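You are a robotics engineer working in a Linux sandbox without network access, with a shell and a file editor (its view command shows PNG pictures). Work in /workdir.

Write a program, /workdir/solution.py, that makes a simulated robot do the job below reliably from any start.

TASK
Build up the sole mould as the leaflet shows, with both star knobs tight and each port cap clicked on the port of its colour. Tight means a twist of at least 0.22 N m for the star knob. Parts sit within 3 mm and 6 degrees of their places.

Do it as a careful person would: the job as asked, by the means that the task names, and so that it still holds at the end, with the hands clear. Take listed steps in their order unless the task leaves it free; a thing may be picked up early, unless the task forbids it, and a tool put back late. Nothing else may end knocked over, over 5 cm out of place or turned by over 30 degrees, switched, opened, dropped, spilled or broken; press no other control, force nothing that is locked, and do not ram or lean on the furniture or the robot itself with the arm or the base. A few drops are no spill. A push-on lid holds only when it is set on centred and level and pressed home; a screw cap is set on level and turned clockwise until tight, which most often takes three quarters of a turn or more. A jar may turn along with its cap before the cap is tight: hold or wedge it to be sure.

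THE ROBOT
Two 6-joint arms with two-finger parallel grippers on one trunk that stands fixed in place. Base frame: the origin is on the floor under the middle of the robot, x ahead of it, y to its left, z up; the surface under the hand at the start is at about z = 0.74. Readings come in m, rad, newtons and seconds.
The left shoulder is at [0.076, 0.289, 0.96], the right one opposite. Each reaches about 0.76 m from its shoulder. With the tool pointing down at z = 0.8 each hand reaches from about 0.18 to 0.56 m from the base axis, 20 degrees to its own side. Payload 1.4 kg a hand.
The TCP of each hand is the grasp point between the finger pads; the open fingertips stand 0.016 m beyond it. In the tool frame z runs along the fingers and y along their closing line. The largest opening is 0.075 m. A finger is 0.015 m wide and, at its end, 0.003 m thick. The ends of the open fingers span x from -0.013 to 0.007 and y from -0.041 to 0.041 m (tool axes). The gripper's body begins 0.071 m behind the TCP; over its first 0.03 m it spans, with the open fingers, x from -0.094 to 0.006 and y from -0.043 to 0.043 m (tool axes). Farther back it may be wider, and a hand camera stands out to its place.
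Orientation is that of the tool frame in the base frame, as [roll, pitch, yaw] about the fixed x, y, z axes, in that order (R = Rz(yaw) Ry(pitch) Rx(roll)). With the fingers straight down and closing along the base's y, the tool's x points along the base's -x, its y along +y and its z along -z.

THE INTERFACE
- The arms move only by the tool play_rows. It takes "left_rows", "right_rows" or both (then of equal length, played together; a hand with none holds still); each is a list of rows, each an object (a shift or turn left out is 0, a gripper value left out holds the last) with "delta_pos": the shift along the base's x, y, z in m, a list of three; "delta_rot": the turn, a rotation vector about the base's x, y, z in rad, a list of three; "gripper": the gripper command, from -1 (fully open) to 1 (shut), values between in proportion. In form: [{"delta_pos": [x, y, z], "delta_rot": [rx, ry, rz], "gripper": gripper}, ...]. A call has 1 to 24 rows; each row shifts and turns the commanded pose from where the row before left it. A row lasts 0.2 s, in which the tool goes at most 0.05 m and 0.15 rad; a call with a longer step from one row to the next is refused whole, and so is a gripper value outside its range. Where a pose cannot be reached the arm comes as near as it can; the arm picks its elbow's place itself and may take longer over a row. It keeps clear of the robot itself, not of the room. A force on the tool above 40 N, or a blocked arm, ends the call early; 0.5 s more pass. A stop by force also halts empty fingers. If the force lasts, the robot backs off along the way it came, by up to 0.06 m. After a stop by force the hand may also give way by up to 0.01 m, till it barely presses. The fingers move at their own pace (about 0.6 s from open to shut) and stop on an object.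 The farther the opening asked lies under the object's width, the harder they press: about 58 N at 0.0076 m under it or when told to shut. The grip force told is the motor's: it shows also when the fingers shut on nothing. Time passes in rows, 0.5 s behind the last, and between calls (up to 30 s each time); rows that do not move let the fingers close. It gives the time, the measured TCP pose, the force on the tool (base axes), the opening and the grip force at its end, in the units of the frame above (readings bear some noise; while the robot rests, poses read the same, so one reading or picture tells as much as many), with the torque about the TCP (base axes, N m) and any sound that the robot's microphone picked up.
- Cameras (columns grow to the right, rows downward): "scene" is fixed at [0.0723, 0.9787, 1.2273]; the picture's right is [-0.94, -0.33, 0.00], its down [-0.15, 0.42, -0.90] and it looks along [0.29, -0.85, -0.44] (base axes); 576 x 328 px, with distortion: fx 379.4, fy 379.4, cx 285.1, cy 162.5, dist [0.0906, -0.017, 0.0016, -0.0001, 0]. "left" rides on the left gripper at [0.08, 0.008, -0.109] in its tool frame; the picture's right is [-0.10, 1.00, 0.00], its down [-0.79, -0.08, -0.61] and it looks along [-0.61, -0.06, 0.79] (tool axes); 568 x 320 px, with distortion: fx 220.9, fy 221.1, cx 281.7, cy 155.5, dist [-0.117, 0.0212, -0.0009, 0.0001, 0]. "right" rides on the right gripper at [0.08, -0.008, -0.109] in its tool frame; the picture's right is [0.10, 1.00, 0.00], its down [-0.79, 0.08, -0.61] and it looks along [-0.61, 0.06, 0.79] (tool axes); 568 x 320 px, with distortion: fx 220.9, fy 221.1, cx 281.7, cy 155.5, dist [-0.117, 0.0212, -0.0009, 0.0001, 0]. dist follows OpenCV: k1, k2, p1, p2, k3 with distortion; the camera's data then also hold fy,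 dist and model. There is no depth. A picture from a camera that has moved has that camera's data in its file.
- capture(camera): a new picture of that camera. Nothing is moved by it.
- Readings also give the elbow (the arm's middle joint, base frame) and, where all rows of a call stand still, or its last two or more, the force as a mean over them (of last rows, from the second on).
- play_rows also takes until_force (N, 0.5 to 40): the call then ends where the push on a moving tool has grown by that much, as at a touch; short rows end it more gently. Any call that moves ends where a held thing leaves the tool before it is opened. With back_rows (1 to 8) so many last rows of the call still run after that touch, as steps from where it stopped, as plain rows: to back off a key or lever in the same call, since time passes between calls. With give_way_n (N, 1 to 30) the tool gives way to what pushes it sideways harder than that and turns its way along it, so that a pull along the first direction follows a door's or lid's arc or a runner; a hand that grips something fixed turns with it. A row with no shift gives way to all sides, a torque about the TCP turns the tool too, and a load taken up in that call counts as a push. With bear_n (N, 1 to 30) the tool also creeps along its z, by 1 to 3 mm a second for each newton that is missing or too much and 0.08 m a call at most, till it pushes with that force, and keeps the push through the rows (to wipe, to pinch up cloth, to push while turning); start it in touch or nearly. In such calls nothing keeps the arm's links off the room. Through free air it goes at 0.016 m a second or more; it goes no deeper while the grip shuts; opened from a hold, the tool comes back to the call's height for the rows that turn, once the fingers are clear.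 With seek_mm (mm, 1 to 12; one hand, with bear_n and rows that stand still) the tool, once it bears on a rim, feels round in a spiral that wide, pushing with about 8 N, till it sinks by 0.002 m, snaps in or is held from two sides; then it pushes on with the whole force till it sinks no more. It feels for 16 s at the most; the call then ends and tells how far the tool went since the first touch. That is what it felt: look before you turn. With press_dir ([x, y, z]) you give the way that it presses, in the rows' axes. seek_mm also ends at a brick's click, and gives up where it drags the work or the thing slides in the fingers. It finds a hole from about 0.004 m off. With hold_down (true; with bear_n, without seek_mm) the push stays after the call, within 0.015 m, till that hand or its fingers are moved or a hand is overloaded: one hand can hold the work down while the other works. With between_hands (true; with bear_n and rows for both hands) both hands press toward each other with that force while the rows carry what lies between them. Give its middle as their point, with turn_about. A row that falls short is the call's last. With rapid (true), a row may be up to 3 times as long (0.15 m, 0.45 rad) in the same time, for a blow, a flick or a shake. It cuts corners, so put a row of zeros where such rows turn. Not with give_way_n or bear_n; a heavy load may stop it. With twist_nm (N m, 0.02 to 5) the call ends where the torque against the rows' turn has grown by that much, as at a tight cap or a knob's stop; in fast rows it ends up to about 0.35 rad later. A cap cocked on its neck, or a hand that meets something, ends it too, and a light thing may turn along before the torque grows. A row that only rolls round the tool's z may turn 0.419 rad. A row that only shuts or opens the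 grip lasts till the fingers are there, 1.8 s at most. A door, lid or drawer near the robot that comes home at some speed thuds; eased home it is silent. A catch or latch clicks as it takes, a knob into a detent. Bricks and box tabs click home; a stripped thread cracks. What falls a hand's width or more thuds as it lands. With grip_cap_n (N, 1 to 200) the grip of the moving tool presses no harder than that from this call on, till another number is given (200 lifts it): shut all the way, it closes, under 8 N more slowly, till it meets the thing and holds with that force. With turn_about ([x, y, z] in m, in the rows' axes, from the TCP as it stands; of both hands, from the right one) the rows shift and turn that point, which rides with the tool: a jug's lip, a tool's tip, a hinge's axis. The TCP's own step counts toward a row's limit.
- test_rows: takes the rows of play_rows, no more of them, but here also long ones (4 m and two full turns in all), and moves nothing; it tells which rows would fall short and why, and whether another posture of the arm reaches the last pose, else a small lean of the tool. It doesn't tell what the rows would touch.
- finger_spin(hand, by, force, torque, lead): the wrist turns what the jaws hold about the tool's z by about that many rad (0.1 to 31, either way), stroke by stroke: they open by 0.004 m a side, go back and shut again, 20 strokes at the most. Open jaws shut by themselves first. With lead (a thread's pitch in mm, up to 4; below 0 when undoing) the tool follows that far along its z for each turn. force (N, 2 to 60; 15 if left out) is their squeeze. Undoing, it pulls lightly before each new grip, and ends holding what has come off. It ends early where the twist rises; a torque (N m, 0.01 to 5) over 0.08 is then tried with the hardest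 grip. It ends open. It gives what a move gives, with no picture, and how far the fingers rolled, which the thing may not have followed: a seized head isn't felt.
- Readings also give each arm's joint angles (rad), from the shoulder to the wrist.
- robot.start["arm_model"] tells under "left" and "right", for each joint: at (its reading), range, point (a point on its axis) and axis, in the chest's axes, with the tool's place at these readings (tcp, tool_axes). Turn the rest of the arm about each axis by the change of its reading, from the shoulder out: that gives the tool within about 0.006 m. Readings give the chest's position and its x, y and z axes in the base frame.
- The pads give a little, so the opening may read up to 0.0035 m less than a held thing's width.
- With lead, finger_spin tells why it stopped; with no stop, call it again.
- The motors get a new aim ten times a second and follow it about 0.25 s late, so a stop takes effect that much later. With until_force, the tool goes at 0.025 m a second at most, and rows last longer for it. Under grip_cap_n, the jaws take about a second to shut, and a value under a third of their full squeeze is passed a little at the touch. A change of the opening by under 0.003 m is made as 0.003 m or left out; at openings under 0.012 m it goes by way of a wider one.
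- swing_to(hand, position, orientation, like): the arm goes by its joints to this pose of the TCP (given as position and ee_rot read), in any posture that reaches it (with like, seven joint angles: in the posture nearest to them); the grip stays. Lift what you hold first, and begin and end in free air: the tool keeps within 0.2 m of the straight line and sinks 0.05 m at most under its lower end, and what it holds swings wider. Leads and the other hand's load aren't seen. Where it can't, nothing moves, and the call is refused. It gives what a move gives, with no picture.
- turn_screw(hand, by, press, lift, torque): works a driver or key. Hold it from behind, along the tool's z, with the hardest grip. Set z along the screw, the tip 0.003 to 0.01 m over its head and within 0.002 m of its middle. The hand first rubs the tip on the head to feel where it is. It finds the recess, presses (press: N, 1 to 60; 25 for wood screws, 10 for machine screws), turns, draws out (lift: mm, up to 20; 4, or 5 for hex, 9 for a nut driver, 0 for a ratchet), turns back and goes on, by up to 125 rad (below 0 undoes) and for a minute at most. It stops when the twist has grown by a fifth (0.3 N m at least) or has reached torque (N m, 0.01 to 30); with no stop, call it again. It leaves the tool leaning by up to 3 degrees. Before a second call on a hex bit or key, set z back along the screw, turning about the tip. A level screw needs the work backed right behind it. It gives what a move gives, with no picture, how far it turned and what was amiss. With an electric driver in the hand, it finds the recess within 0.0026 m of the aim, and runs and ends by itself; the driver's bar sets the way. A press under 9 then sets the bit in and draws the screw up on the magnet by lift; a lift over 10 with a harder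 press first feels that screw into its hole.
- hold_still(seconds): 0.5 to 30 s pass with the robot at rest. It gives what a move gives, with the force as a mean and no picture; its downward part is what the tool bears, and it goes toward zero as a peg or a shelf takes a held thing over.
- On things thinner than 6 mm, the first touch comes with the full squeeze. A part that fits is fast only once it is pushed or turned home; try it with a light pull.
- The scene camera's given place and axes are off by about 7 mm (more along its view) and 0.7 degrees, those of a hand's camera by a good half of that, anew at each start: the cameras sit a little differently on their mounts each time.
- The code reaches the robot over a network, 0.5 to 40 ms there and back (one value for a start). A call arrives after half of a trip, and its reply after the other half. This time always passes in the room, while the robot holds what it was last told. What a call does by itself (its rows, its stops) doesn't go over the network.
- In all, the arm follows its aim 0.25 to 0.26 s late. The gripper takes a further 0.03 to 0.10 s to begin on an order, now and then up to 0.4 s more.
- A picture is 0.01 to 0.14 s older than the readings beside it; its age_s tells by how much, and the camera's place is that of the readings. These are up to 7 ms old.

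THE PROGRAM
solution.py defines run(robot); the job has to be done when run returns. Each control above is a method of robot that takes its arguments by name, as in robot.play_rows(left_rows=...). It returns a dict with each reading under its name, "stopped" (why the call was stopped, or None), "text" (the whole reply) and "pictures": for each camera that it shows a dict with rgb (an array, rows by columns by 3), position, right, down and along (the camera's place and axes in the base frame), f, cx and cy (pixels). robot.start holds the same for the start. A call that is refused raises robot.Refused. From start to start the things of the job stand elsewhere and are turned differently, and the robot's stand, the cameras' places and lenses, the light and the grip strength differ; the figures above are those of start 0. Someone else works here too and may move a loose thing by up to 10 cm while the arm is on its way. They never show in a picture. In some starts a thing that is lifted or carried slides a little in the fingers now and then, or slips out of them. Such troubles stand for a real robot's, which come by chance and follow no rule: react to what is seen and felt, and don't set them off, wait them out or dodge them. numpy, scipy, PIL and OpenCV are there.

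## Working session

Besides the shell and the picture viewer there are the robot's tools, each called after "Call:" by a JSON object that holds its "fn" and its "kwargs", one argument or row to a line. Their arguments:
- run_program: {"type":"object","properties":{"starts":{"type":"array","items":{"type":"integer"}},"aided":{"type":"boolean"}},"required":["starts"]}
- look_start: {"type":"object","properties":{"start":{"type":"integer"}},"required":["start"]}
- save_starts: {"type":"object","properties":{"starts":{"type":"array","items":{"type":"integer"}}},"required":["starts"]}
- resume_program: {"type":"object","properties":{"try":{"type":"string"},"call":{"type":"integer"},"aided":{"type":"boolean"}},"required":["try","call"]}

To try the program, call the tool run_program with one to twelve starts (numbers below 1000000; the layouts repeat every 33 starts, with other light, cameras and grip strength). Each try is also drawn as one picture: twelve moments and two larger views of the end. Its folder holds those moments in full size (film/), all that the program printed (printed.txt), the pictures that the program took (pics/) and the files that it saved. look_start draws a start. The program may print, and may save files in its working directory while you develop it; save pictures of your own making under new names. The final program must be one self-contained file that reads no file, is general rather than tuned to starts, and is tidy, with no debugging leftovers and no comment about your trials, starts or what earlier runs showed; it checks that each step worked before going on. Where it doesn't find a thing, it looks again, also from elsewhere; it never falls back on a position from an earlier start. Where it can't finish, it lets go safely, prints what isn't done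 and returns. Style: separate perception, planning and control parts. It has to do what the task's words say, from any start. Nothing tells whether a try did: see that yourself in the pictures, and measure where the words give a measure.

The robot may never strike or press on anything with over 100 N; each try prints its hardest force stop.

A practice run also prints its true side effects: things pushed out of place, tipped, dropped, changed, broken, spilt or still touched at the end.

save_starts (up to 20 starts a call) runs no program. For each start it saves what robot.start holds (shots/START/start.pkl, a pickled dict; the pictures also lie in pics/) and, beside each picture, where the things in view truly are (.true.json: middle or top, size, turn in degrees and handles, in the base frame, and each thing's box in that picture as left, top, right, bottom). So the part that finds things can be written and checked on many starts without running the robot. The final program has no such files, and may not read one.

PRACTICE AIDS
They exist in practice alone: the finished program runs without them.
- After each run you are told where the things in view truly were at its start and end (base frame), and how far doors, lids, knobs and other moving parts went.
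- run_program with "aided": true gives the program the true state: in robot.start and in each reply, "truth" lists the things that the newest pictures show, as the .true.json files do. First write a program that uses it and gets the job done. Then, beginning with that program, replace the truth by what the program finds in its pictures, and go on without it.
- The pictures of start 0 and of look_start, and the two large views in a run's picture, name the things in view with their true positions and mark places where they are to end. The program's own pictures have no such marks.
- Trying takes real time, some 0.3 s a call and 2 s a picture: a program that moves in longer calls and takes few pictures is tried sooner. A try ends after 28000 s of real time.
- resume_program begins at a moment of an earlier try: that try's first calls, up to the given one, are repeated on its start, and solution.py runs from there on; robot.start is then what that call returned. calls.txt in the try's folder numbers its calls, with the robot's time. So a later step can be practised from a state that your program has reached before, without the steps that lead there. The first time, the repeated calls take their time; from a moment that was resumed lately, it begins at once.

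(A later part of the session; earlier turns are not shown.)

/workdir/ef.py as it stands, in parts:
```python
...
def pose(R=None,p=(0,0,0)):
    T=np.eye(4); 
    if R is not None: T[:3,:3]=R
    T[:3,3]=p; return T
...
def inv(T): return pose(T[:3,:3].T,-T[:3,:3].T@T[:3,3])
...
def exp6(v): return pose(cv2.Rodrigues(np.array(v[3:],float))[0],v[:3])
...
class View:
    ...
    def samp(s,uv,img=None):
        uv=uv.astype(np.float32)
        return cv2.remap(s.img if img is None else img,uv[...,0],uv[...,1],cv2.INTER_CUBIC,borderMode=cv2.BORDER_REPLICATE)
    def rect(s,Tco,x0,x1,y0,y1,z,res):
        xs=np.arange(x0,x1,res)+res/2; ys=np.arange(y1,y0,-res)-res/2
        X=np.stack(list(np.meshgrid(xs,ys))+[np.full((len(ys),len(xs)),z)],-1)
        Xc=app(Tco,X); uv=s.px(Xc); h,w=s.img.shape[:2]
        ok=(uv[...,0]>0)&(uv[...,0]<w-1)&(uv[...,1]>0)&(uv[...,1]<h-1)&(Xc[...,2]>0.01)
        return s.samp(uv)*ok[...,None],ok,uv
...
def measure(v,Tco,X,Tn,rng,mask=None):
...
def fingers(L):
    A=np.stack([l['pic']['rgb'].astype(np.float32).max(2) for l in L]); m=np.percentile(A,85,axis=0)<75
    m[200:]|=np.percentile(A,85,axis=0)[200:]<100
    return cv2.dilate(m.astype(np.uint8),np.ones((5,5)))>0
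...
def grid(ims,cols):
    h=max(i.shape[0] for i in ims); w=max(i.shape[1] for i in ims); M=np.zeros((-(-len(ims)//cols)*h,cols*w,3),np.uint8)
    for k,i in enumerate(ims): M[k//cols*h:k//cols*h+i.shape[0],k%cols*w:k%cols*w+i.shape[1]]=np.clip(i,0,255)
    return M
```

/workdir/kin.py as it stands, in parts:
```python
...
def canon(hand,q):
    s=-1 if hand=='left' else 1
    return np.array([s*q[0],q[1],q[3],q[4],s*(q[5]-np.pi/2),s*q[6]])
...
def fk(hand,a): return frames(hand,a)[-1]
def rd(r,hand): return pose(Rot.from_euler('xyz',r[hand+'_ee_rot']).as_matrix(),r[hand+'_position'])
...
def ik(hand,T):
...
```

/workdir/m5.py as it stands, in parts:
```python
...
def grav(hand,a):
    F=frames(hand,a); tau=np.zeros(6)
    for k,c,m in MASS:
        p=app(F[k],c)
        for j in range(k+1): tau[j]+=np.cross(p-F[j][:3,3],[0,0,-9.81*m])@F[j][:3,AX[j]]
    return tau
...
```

View /workdir/v/a.png

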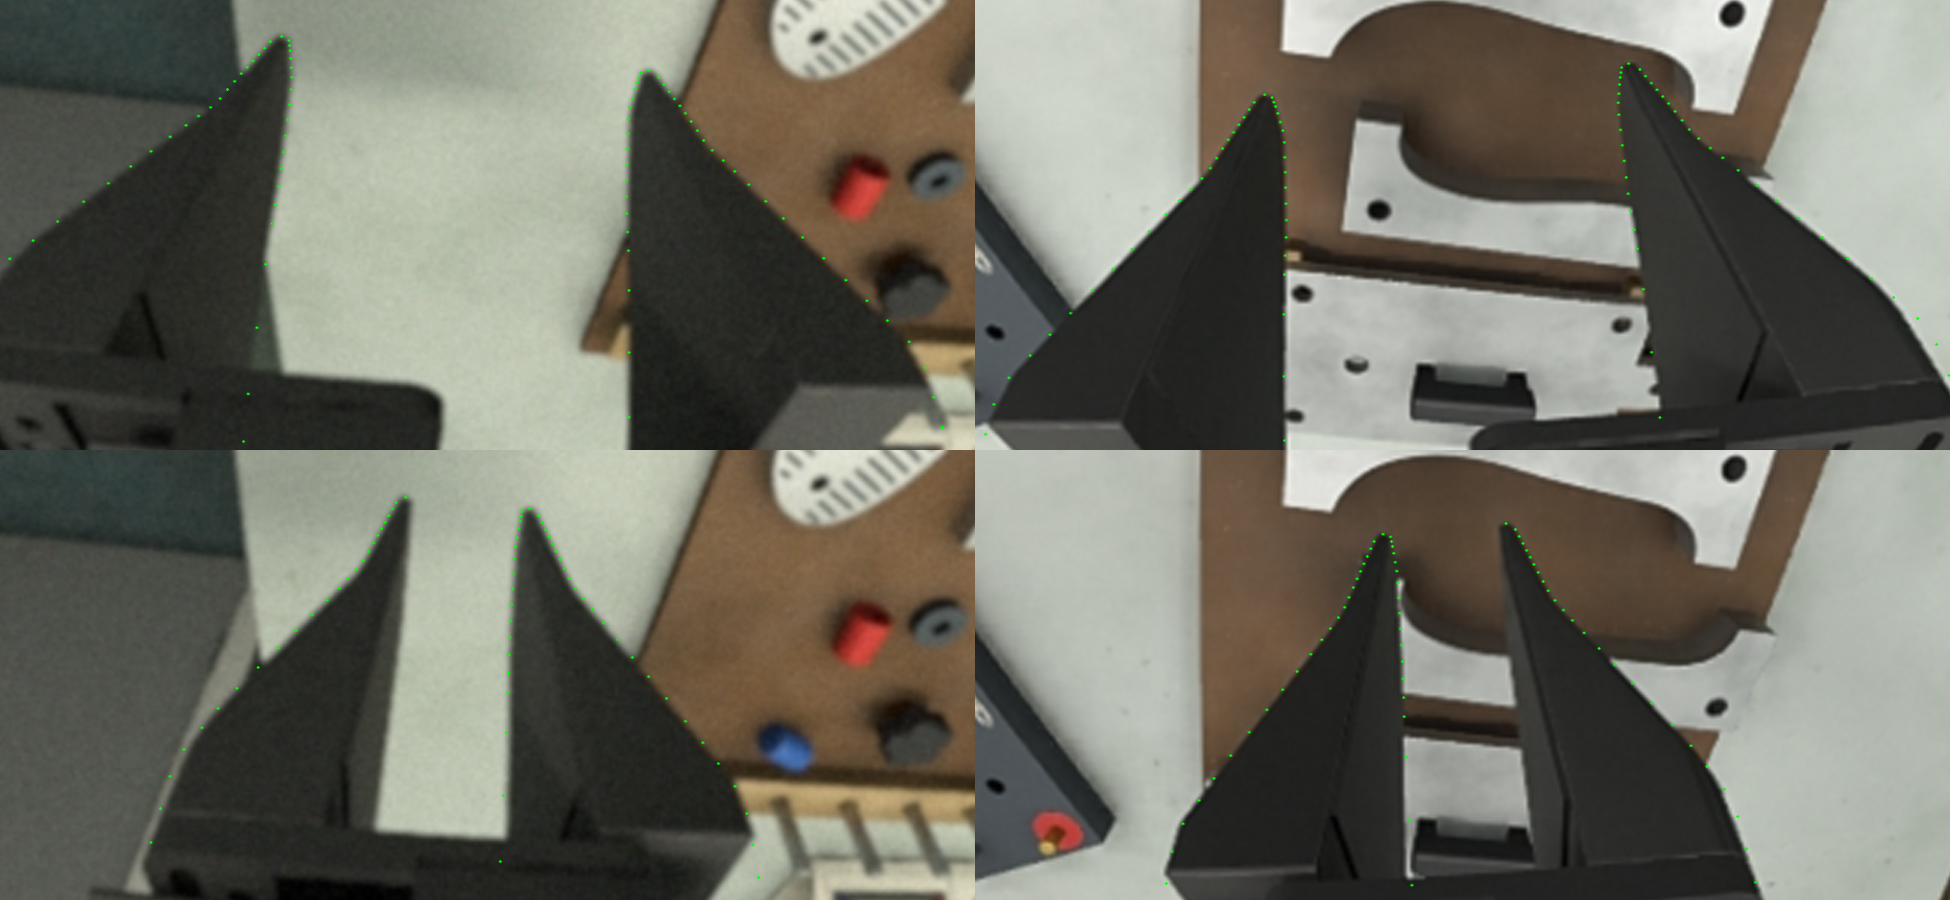

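```bash
cd /workdir
cat > m9.py <<'E'
from kin import *
from m5 import grav
from scipy.optimize import least_squares
np.set_printoptions(precision=1,suppress=True,linewidth=220)
def tool(hand,a,Tt,x):
    S=pose(None,(.06,.3 if hand=='left' else -.3,.96))
    return S@exp6(x[6:12])@inv(S)@fk(hand,a+x[:6]+x[18:24]*grav(hand,a))@inv(fk(hand,a))@Tt
def calib(E,hand):
    sig=np.r_[[.05]*6,[.01]*3,[.02]*3,[.004]*3,[.006]*3,[1e-5,.002,.002,.01,.01,1e-5]]
    def res(v):
        x=v*sig; R=[]
        for d in E:
            Tt=tool(hand,d['a'],d['Tt'],x); Te=d['Tb']@inv(d['Tcb'])@inv(inv(d['Tt'])@d['Tc']@exp6(x[12:18]))
            R.append(np.r_[Te[:3,3]-Tt[:3,3],cv2.Rodrigues(Te[:3,:3]@Tt[:3,:3].T)[0].ravel()]/([.0005]*3+[.002]*3))
        return np.r_[np.ravel(R),v]
    return least_squares(res,np.zeros(24),loss='soft_l1',max_nfev=25).x*sig
if __name__=='__main__':
    ims=[]
    for name in('008_start15',):
        C=pickle.load(open(f'cal_{name}.pkl','rb')); L=pickle.load(open(f'runs/{name}/log.pkl','rb'))['log']
        for hand,tag,box,z in(('left','plates',(.26,.66,.22,.62),.748),('right','parts',(.26,.66,-.40,0),.748),('right','parts',(.46,.66,-.40,0),.762)):
            x=calib([d for d in C if d['hand']==hand and d['n']>170],hand); mask=fingers([l for l in L if l['hand']==hand]); A=[]
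            for l in L:
                if l['hand']!=hand or l['tag']!=tag: continue
                v=View(l['pic']); Tt=rd(l['r'],hand); Tc=tool(hand,canon(hand,l['r'][hand+'_joint angles']),Tt,x)@inv(Tt)@v.T@exp6(x[12:18])
                im,ok,uv=v.rect(inv(Tc),*box,z,.0005); ok&=v.samp(uv,mask.astype(np.float32))<.1; im[~ok]=np.nan; A.append(im)
            m=np.nan_to_num(np.nanmedian(A,0)).clip(0,255).astype(np.uint8)[:,:,::-1].copy(); ims.append(m)
            b=(m[...,2].astype(int)-m[...,0]>(12 if z<.75 else 38)).astype(np.uint8); b=cv2.morphologyEx(b,cv2.MORPH_CLOSE,np.ones((5,5)))
            c=max(cv2.findContours(b,cv2.RETR_EXTERNAL,cv2.CHAIN_APPROX_NONE)[0],key=cv2.contourArea); (cx,cy),(w,h),a=cv2.minAreaRect(c)
            print(box[0]+(cx+.5)*.0005,box[3]-(cy+.5)*.0005,w/2,h/2,a)
    cv2.imwrite('v/a.png',np.hstack([i[:800] for i in ims]))
E
python3 m9.py 2>/dev/null
```

```text
0.4127238311767578 0.39916195678710936 235.91195678710938 271.1825256347656 13.252089500427246
0.46 -0.2 399.5 399.5 90.0
0.5234999923706055 -0.20424996948242188 126.49998474121094 248.99996948242188 0.0
```

View /workdir/v/a.png

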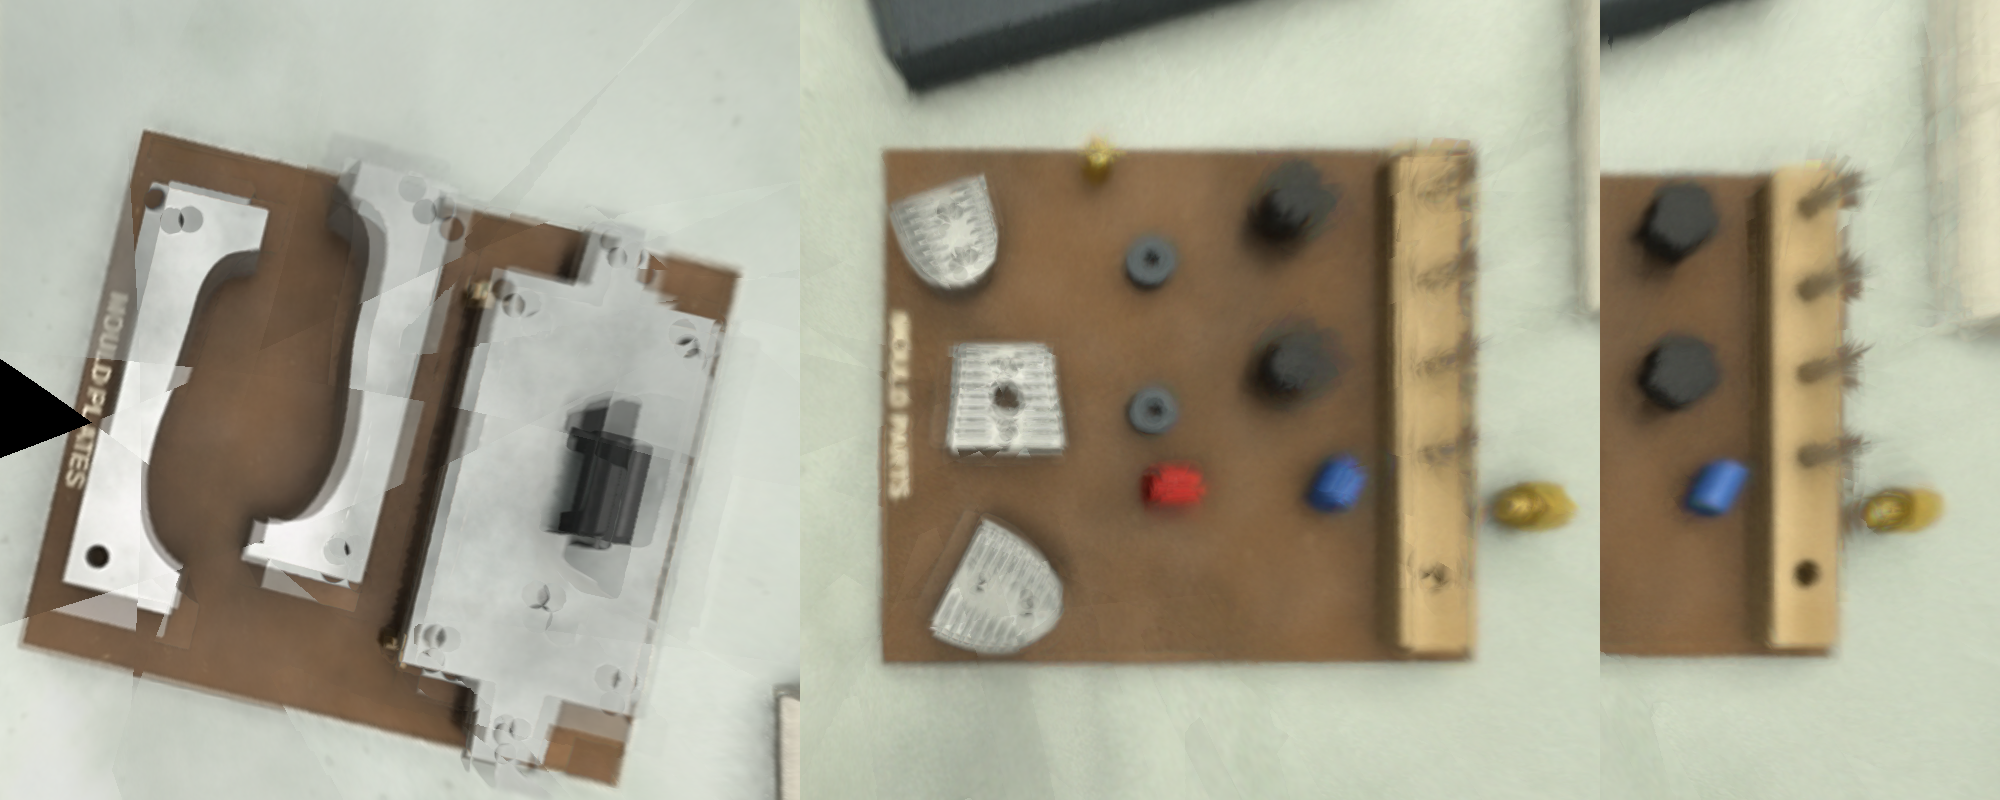

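```bash
cd /workdir; cat > m10.py <<'E'
from m9 import *
def rect(w,d,z0,z1,cam,cx=0,cy=0,sides=(0,1,2,3),n=24):
    P=np.array([(-w/2,-d/2),(w/2,-d/2),(w/2,d/2),(-w/2,d/2)])+[cx,cy]; X=[];T=[]
    for k in sides:
        a,b=P[k],P[(k+1)%4]; t=(np.arange(n)+.5)/n; tt=(b-a)/np.linalg.norm(b-a); z=z0 if (cam[:2]-a)@[tt[1],-tt[0]]>0 else z1
        X.append(np.c_[a+t[:,None]*(b-a),np.full(n,z)]); T.append(np.tile([*tt,0],(n,1)))
    return np.vstack(X),np.vstack(T)
for name,pb,qb in(('008_start15',(.4475,-.2025,0),(.444,.392,-13)),('008_start5',(.4475,-.1525,0),(.444,.459,6)),('008_start18',(.3975,-.2025,0),(.394,.431,-9))):
    C=pickle.load(open(f'cal_{name}.pkl','rb')); L=pickle.load(open(f'runs/{name}/log.pkl','rb'))['log']; V=[]
    for hand in('left','right'):
        x=calib([d for d in C if d['hand']==hand and d['n']>170],hand); mask=fingers([l for l in L if l['hand']==hand])
        for l in L:
            if l['hand']!=hand: continue
            v=View(l['pic']); v.img=((v.rgb/255)**2.2*510).astype(np.float32); Tt=rd(l['r'],hand); v.Tc=tool(hand,canon(hand,l['r'][hand+'_joint angles']),Tt,x)@inv(Tt)@v.T@exp6(x[12:18]); v.mask=mask; v.tag=l['tag']; V.append(v)
    ims=[]
    for nm,p0,dims in(('parts',pb,(.29,.255)),('plates',qb,(.305,.26))):
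        x=np.array([p0[0],p0[1],np.radians(p0[2]),*dims,0])
        def mod(x,v):
            T=inv(v.Tc)@pose(rz(x[2]),(x[0],x[1],.748+x[5])); return T,rect(x[3],x[4],-.008-x[5],0,inv(T)[:3,3])
        for rng in(12,8,5,3,2,2):
            obs=[]
            for v in V:
                T,M=mod(x,v); q,n,ok,d=measure(v,T,*M,rng,v.mask); Xc=app(T,M[0]); obs.append((q,n,ok&(Xc[:,2]>.05)&(np.linalg.norm(Xc,axis=1)<.4)&(np.hypot(Xc[:,0],Xc[:,1])<1.6*Xc[:,2])))
            def res(x):
                R=[]
                for v,(q,n,ok) in zip(V,obs):
                    T,M=mod(x,v); R.append((((v.px(app(T,M[0]))-q)*n).sum(1))[ok])
                return np.concatenate(R)
            x=least_squares(res,x,loss='cauchy',f_scale=.2*rng,x_scale=.001,max_nfev=10).x
        print(name,nm,x*1e3,np.median(abs(res(x))))
        if nm=='parts':
            Tb=pose(rz(x[2]),(x[0],x[1],.748))
            for z in(.012,.014,.016):
                A=[]
                for v in V:
                    if v.tag!='parts': continue
                    im,ok,uv=v.rect(inv(v.Tc)@Tb,.08,.16,-.14,.14,z,.0004); ok&=v.samp(uv,v.mask.astype(np.float32))<.1; im[~ok]=np.nan; A.append(im)
                ims.append(np.nan_to_num(np.nanmedian(A,0))[:,:,::-1])
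    cv2.imwrite(f'v/r_{name}.png',grid(ims,3))
cv2.imwrite('v/a.png',np.hstack([cv2.imread(f'v/r_008_start{k}.png') for k in(15,5,18)]))
E
python3 m10.py 2>/dev/null
```

```text
008_start15 parts [ 450.7 -201.6    1.5  301.9  264.1   -4.1] 0.4588610433910688
008_start15 plates [ 451.5  390.6 -234.9  313.   274.2   -5. ] 0.3713493748925631
008_start5 parts [ 453.7 -152.1    8.5  303.7  265.6   -4.9] 0.5053359039425359
008_start5 plates [450.  459.  108.3 313.4 269.   -4.7] 0.4538241335439763
008_start18 parts [ 402.8 -201.1    8.   302.5  264.    -4.8] 0.45697509437388967
008_start18 plates [ 397.8  427.4 -157.6  308.5  268.2   -1.4] 0.3212055144478821
```

View /workdir/v/a.png

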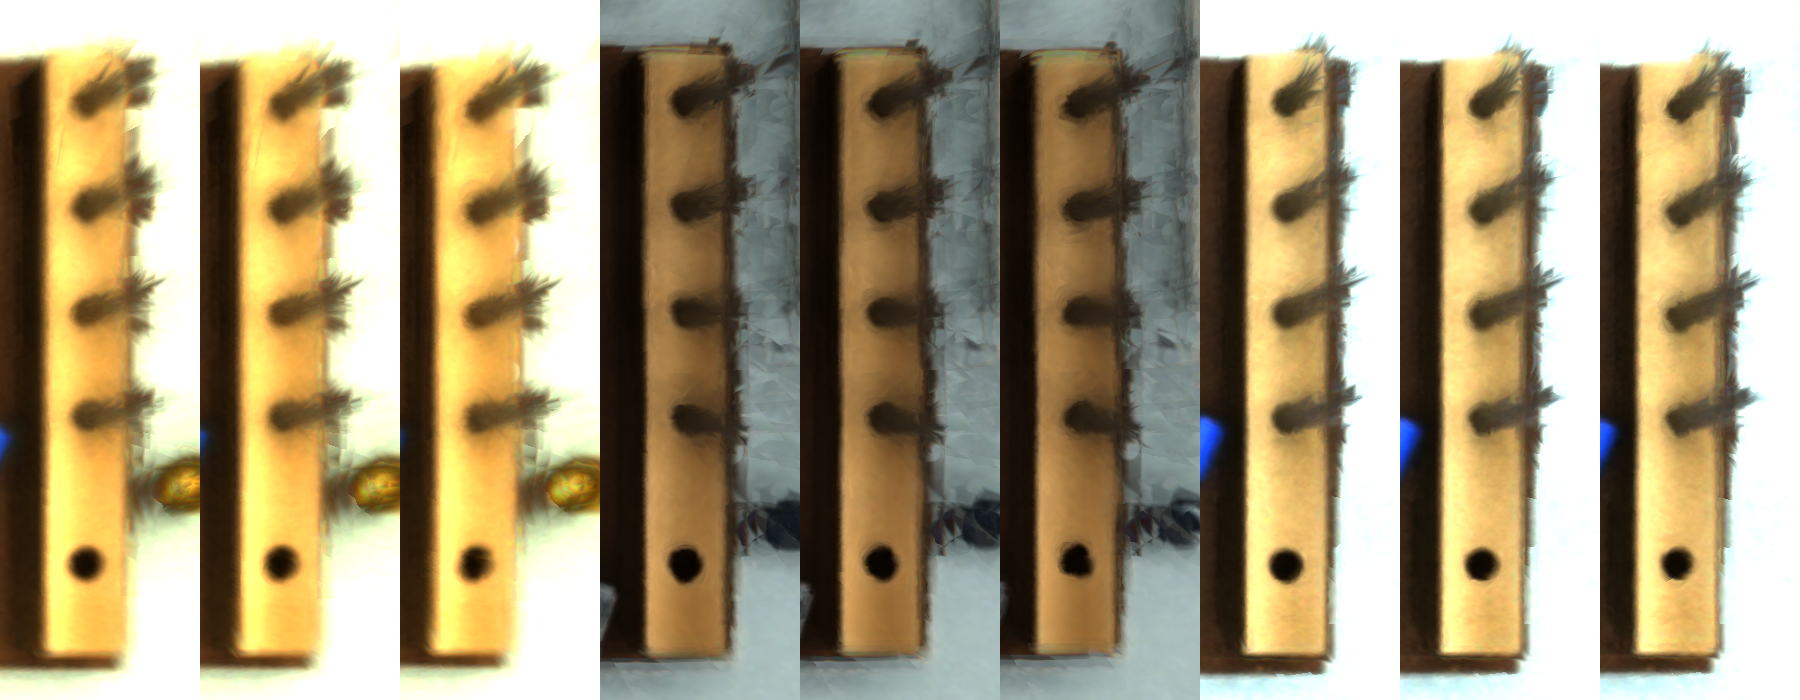

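```bash
cd /workdir; ls; cat kin.py
```

```text
__pycache__
b0.pkl
b1_1.pkl
b1_2.2.pkl
base_rect.png
cal_008_start15.pkl
cal_008_start18.pkl
cal_008_start5.pkl
ef.py
geo.py
kin.py
m1.py
m10.py
m2.py
m3.py
m4.py
m5.py
m6.py
m7.py
m8.py
m9.py
mont.py
pics
runs
shots
solution.py
start0
up.py
v
import numpy as np
from ef import *
def rx(a): c,s=np.cos(a),np.sin(a); return np.array([[1,0,0],[0,c,-s],[0,s,c]])
def ry(a): c,s=np.cos(a),np.sin(a); return np.array([[c,0,s],[0,1,0],[-s,0,c]])
def rz(a): c,s=np.cos(a),np.sin(a); return np.array([[c,-s,0],[s,c,0],[0,0,1]])
DOWN=np.diag([-1.,1,-1])
def ori(yaw=0,pitch=0,roll=0): return rz(np.radians(yaw))@ry(-np.radians(pitch))@rx(np.radians(roll))@DOWN
L1,L2,EL,L3,L4,OFF=.264,.25224,.24017,.0741,.1662,.0444
def canon(hand,q):
    s=-1 if hand=='left' else 1
    return np.array([s*q[0],q[1],q[3],q[4],s*(q[5]-np.pi/2),s*q[6]])
def frames(hand,a):
    T=pose(rz(a[0]),(.06,.3 if hand=='left' else -.3,.96)); F=[T]
    T=T@pose(ry(a[1]),(.02,0,0)); F.append(T)
    T=T@pose(ry(a[2]),(0,0,L1)); F.append(T)
    T=T@pose(ry(a[3]),(-.06,0,.245)); F.append(T)
    T=T@pose(rx(a[4]),(0,0,L3)); F.append(T)
    T=T@pose(rz(a[5])); F.append(T)
    F.append(T@pose(None,(OFF,0,L4))); return F
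def fk(hand,a): return frames(hand,a)[-1]
def rd(r,hand): return pose(Rot.from_euler('xyz',r[hand+'_ee_rot']).as_matrix(),r[hand+'_position'])
LO=np.array([-2.5,-1.53,.04,-1.53,-1.53,-2.05]);HI=np.array([2.5,2.05,3.05,1.53,1.53,2.05])
def ik(hand,T):
    W=T[:3,3]-OFF*T[:3,0]-L4*T[:3,2]-[.06,.3 if hand=='left' else -.3,.96]
    a0=np.arctan2(W[1],W[0]); R=rz(-a0)@T[:3,:3]; z=R[:,2]
    a4=-np.arcsin(z[1]); th=np.arctan2(z[0],z[2])%(2*np.pi)
    u=np.hypot(W[0],W[1])-.02-L3*np.sin(th); h=W[2]-L3*np.cos(th)
    c=(u*u+h*h-L1**2-L2**2)/(2*L1*L2)
    if abs(c)>1: return None
    e=np.arccos(c); a1=np.arctan2(u,h)-np.arctan2(L2*np.sin(e),L1+L2*c); a2=e+EL
    M=(ry(th)@rx(a4)).T@R
    a=np.array([a0,a1,a2,th-a1-a2,a4,np.arctan2(M[1,0],M[0,0])])
    return a if (a>LO).all() and (a<HI).all() else None
if __name__=='__main__':
    np.set_printoptions(precision=3,suppress=True,linewidth=200)
    L=pickle.load(open('runs/007_start0/log.pkl','rb'))['log']
    for l in L[::4]:
        h=l['hand']; a=canon(h,l['r'][h+'_joint angles']); T=rd(l['r'],h)
        print(log6(inv(T)@fk(h,a))*1000, ik(h,T)-a, log6(inv(T)@View(l['pic']).T))
```

```bash
cd /workdir; cat ef.py; cat geo.py
```

```text
import numpy as np, cv2, pickle
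from scipy.spatial.transform import Rotation as Rot
def pose(R=None,p=(0,0,0)):
    T=np.eye(4); 
    if R is not None: T[:3,:3]=R
    T[:3,3]=p; return T
def rz(a): return Rot.from_euler('z',a).as_matrix()
def inv(T): return pose(T[:3,:3].T,-T[:3,:3].T@T[:3,3])
def app(T,X): return np.asarray(X,float)@T[:3,:3].T+T[:3,3]
def exp6(v): return pose(cv2.Rodrigues(np.array(v[3:],float))[0],v[:3])
def log6(T): return np.r_[T[:3,3],Rot.from_matrix(T[:3,:3]).as_rotvec()]
class View:
    def __init__(s,p):
        s.rgb=p['rgb']; s.f=np.array([p['f'],p['fy']]); s.c=np.array([p['cx'],p['cy']]); s.d=np.array(p['dist'],float)
        U,_,V=np.linalg.svd(np.array([p['right'],p['down'],p['along']],float).T)
        s.T=pose(U@V,p['position']); s.img=s.rgb.astype(np.float32)
    def px(s,Xc):
        n=Xc[...,:2]/np.maximum(Xc[...,2:],1e-3); x,y=n[...,0],n[...,1]; r2=x*x+y*y; k1,k2,p1,p2,k3=s.d
        g=1+r2*(k1+r2*(k2+r2*k3))
        return np.stack([x*g+2*p1*x*y+p2*(r2+2*x*x),y*g+p1*(r2+2*y*y)+2*p2*x*y],-1)*s.f+s.c
    def ray(s,uv):
        K=np.array([[s.f[0],0,s.c[0]],[0,s.f[1],s.c[1]],[0,0,1]])
        n=cv2.undistortPointsIter(np.array(uv,float).reshape(-1,1,2),K,s.d,None,None,(3,50,1e-9)).reshape(-1,2)
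        return np.c_[n,np.ones(len(n))]
    def samp(s,uv,img=None):
        uv=uv.astype(np.float32)
        return cv2.remap(s.img if img is None else img,uv[...,0],uv[...,1],cv2.INTER_CUBIC,borderMode=cv2.BORDER_REPLICATE)
    def rect(s,Tco,x0,x1,y0,y1,z,res):
        xs=np.arange(x0,x1,res)+res/2; ys=np.arange(y1,y0,-res)-res/2
        X=np.stack(list(np.meshgrid(xs,ys))+[np.full((len(ys),len(xs)),z)],-1)
        Xc=app(Tco,X); uv=s.px(Xc); h,w=s.img.shape[:2]
        ok=(uv[...,0]>0)&(uv[...,0]<w-1)&(uv[...,1]>0)&(uv[...,1]<h-1)&(Xc[...,2]>0.01)
        return s.samp(uv)*ok[...,None],ok,uv
def circle(c,r,n=16):
    a=np.arange(n)*2*np.pi/n
    return np.c_[c[0]+r*np.cos(a),c[1]+r*np.sin(a),np.full(n,c[2])],np.c_[-np.sin(a),np.cos(a),np.zeros(n)]
def poly(P,z,step,closed=True):
    P=np.array(P,float); Q=np.roll(P,-1,0) if closed else P[1:]; X=[];T=[]
    for a,b in zip(P,Q):
        L=np.linalg.norm(b-a); n=max(1,int(L/step)); t=(np.arange(n)+.5)/n
        X.append(a+t[:,None]*(b-a)); T.append(np.tile((b-a)/L,(n,1)))
    X=np.vstack(X);T=np.vstack(T); return np.c_[X,np.full(len(X),z)],np.c_[T,np.zeros(len(X))]
def cat(*ms): return np.vstack([m[0] for m in ms]),np.vstack([m[1] for m in ms])
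def measure(v,Tco,X,Tn,rng,mask=None):
    uv=v.px(app(Tco,X)); t=v.px(app(Tco,X+1e-4*Tn))-uv; t/=np.linalg.norm(t,axis=1)[:,None]+1e-12
    n=np.c_[t[:,1],-t[:,0]]; s=np.arange(-rng-1,rng+1.01,.5)
    P=uv[:,None]+s[None,:,None]*n[:,None]
    prof=sum(v.samp(P+k*t[:,None]) for k in(-1,0,1))/3
    g=np.linalg.norm(prof[:,2:]-prof[:,:-2],axis=2); s=s[1:-1]
    sc=g*np.exp(-.5*(s/(rng*.8))**2); sc[:,1:-1]*=(g[:,1:-1]>=g[:,2:])&(g[:,1:-1]>=g[:,:-2]); sc[:,0]=sc[:,-1]=0
    k=sc.argmax(1).clip(1,len(s)-2); i=np.arange(len(k)); a,b,c=g[i,k-1],g[i,k],g[i,k+1]
    d=s[k]+.25*np.clip((a-c)/np.minimum(a-2*b+c,-1e-6),-1,1)
    h,w=v.img.shape[:2]
    ok=(uv[:,0]>2)&(uv[:,0]<w-3)&(uv[:,1]>2)&(uv[:,1]<h-3)&(sc.max(1)>5)
    if mask is not None: ok&=~mask[uv[:,1].clip(0,h-1).astype(int),uv[:,0].clip(0,w-1).astype(int)]
    return uv+d[:,None]*n,n,ok,d
def fit(v,Tco,X,Tn,rngs=(8,5,3,2,1.5,1.5),mask=None,sig=None):
    T0=Tco.copy()
    for rng in rngs:
        q,n,ok,d=measure(v,Tco,X,Tn,rng,mask)
        for it in range(4):
            f=lambda T:((v.px(app(T,X))-q)*n).sum(1)
            r=f(Tco); J=np.stack([(f(Tco@exp6(e*1e-6))-r)/1e-6 for e in np.eye(6)],1)
            w=ok/(1+(r/(.25*rng))**2)**2
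            H=J.T@(w[:,None]*J); b=J.T@(w*r)
            if sig is not None:
                W=np.diag(1/np.array(sig)**2)*.1; H=H+W; b=b+W@log6(inv(T0)@Tco)
            Tco=Tco@exp6(-np.linalg.solve(H+1e-6*np.eye(6),b))
    return Tco,r,ok
def fingers(L):
    A=np.stack([l['pic']['rgb'].astype(np.float32).max(2) for l in L]); m=np.percentile(A,85,axis=0)<75
    m[200:]|=np.percentile(A,85,axis=0)[200:]<100
    return cv2.dilate(m.astype(np.uint8),np.ones((5,5)))>0
def draw(v,pairs,s=2,crop=None):
    im=cv2.resize(v.rgb[:,:,::-1],None,fx=s,fy=s,interpolation=cv2.INTER_CUBIC)
    for Xc,col in pairs:
        for u in v.px(Xc):
            if abs(u).max()<2000: cv2.circle(im,(int(((u[0]+.5)*s-.5)*16),int(((u[1]+.5)*s-.5)*16)),12,col,-1,cv2.LINE_AA,4)
    if crop: im=im[int(crop[1]*s):int(crop[3]*s),int(crop[0]*s):int(crop[2]*s)]
    return im
def grid(ims,cols):
    h=max(i.shape[0] for i in ims); w=max(i.shape[1] for i in ims); M=np.zeros((-(-len(ims)//cols)*h,cols*w,3),np.uint8)
    for k,i in enumerate(ims): M[k//cols*h:k//cols*h+i.shape[0],k%cols*w:k%cols*w+i.shape[1]]=np.clip(i,0,255)
    return M
import numpy as np, cv2, pickle, json
def Kd(p): return np.array([[p['f'],0,p['cx']],[0,p.get('fy',p['f']),p['cy']],[0,0,1.]]), np.array(p['dist'],float)
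def Rc(p): return np.array([p['right'],p['down'],p['along']],float).T
def ray(p,uv):
    K,d=Kd(p); uv=np.array(uv,float).reshape(-1,1,2)
    n=cv2.undistortPointsIter(uv,K,d,None,None,(3,50,1e-9)).reshape(-1,2)
    return np.c_[n,np.ones(len(n))]@Rc(p).T
def onz(p,uv,z):
    r=ray(p,uv); o=np.array(p['position']); return o+r*((z-o[2])/r[:,2])[:,None]
def proj(p,X):
    K,d=Kd(p); Xc=(np.array(X,float).reshape(-1,3)-p['position'])@Rc(p)
    return cv2.projectPoints(Xc,np.zeros(3),np.zeros(3),K,d)[0].reshape(-1,2)
def tri(ps,uvs):
    A=np.zeros((3,3));b=np.zeros(3)
    for p,uv in zip(ps,uvs):
        r=ray(p,uv)[0]; r/=np.linalg.norm(r); M=np.eye(3)-np.outer(r,r); A+=M; b+=M@np.array(p['position'])
    return np.linalg.solve(A,b)
def start(s): return pickle.load(open(f'/workdir/shots/{s}/start.pkl','rb'))
```

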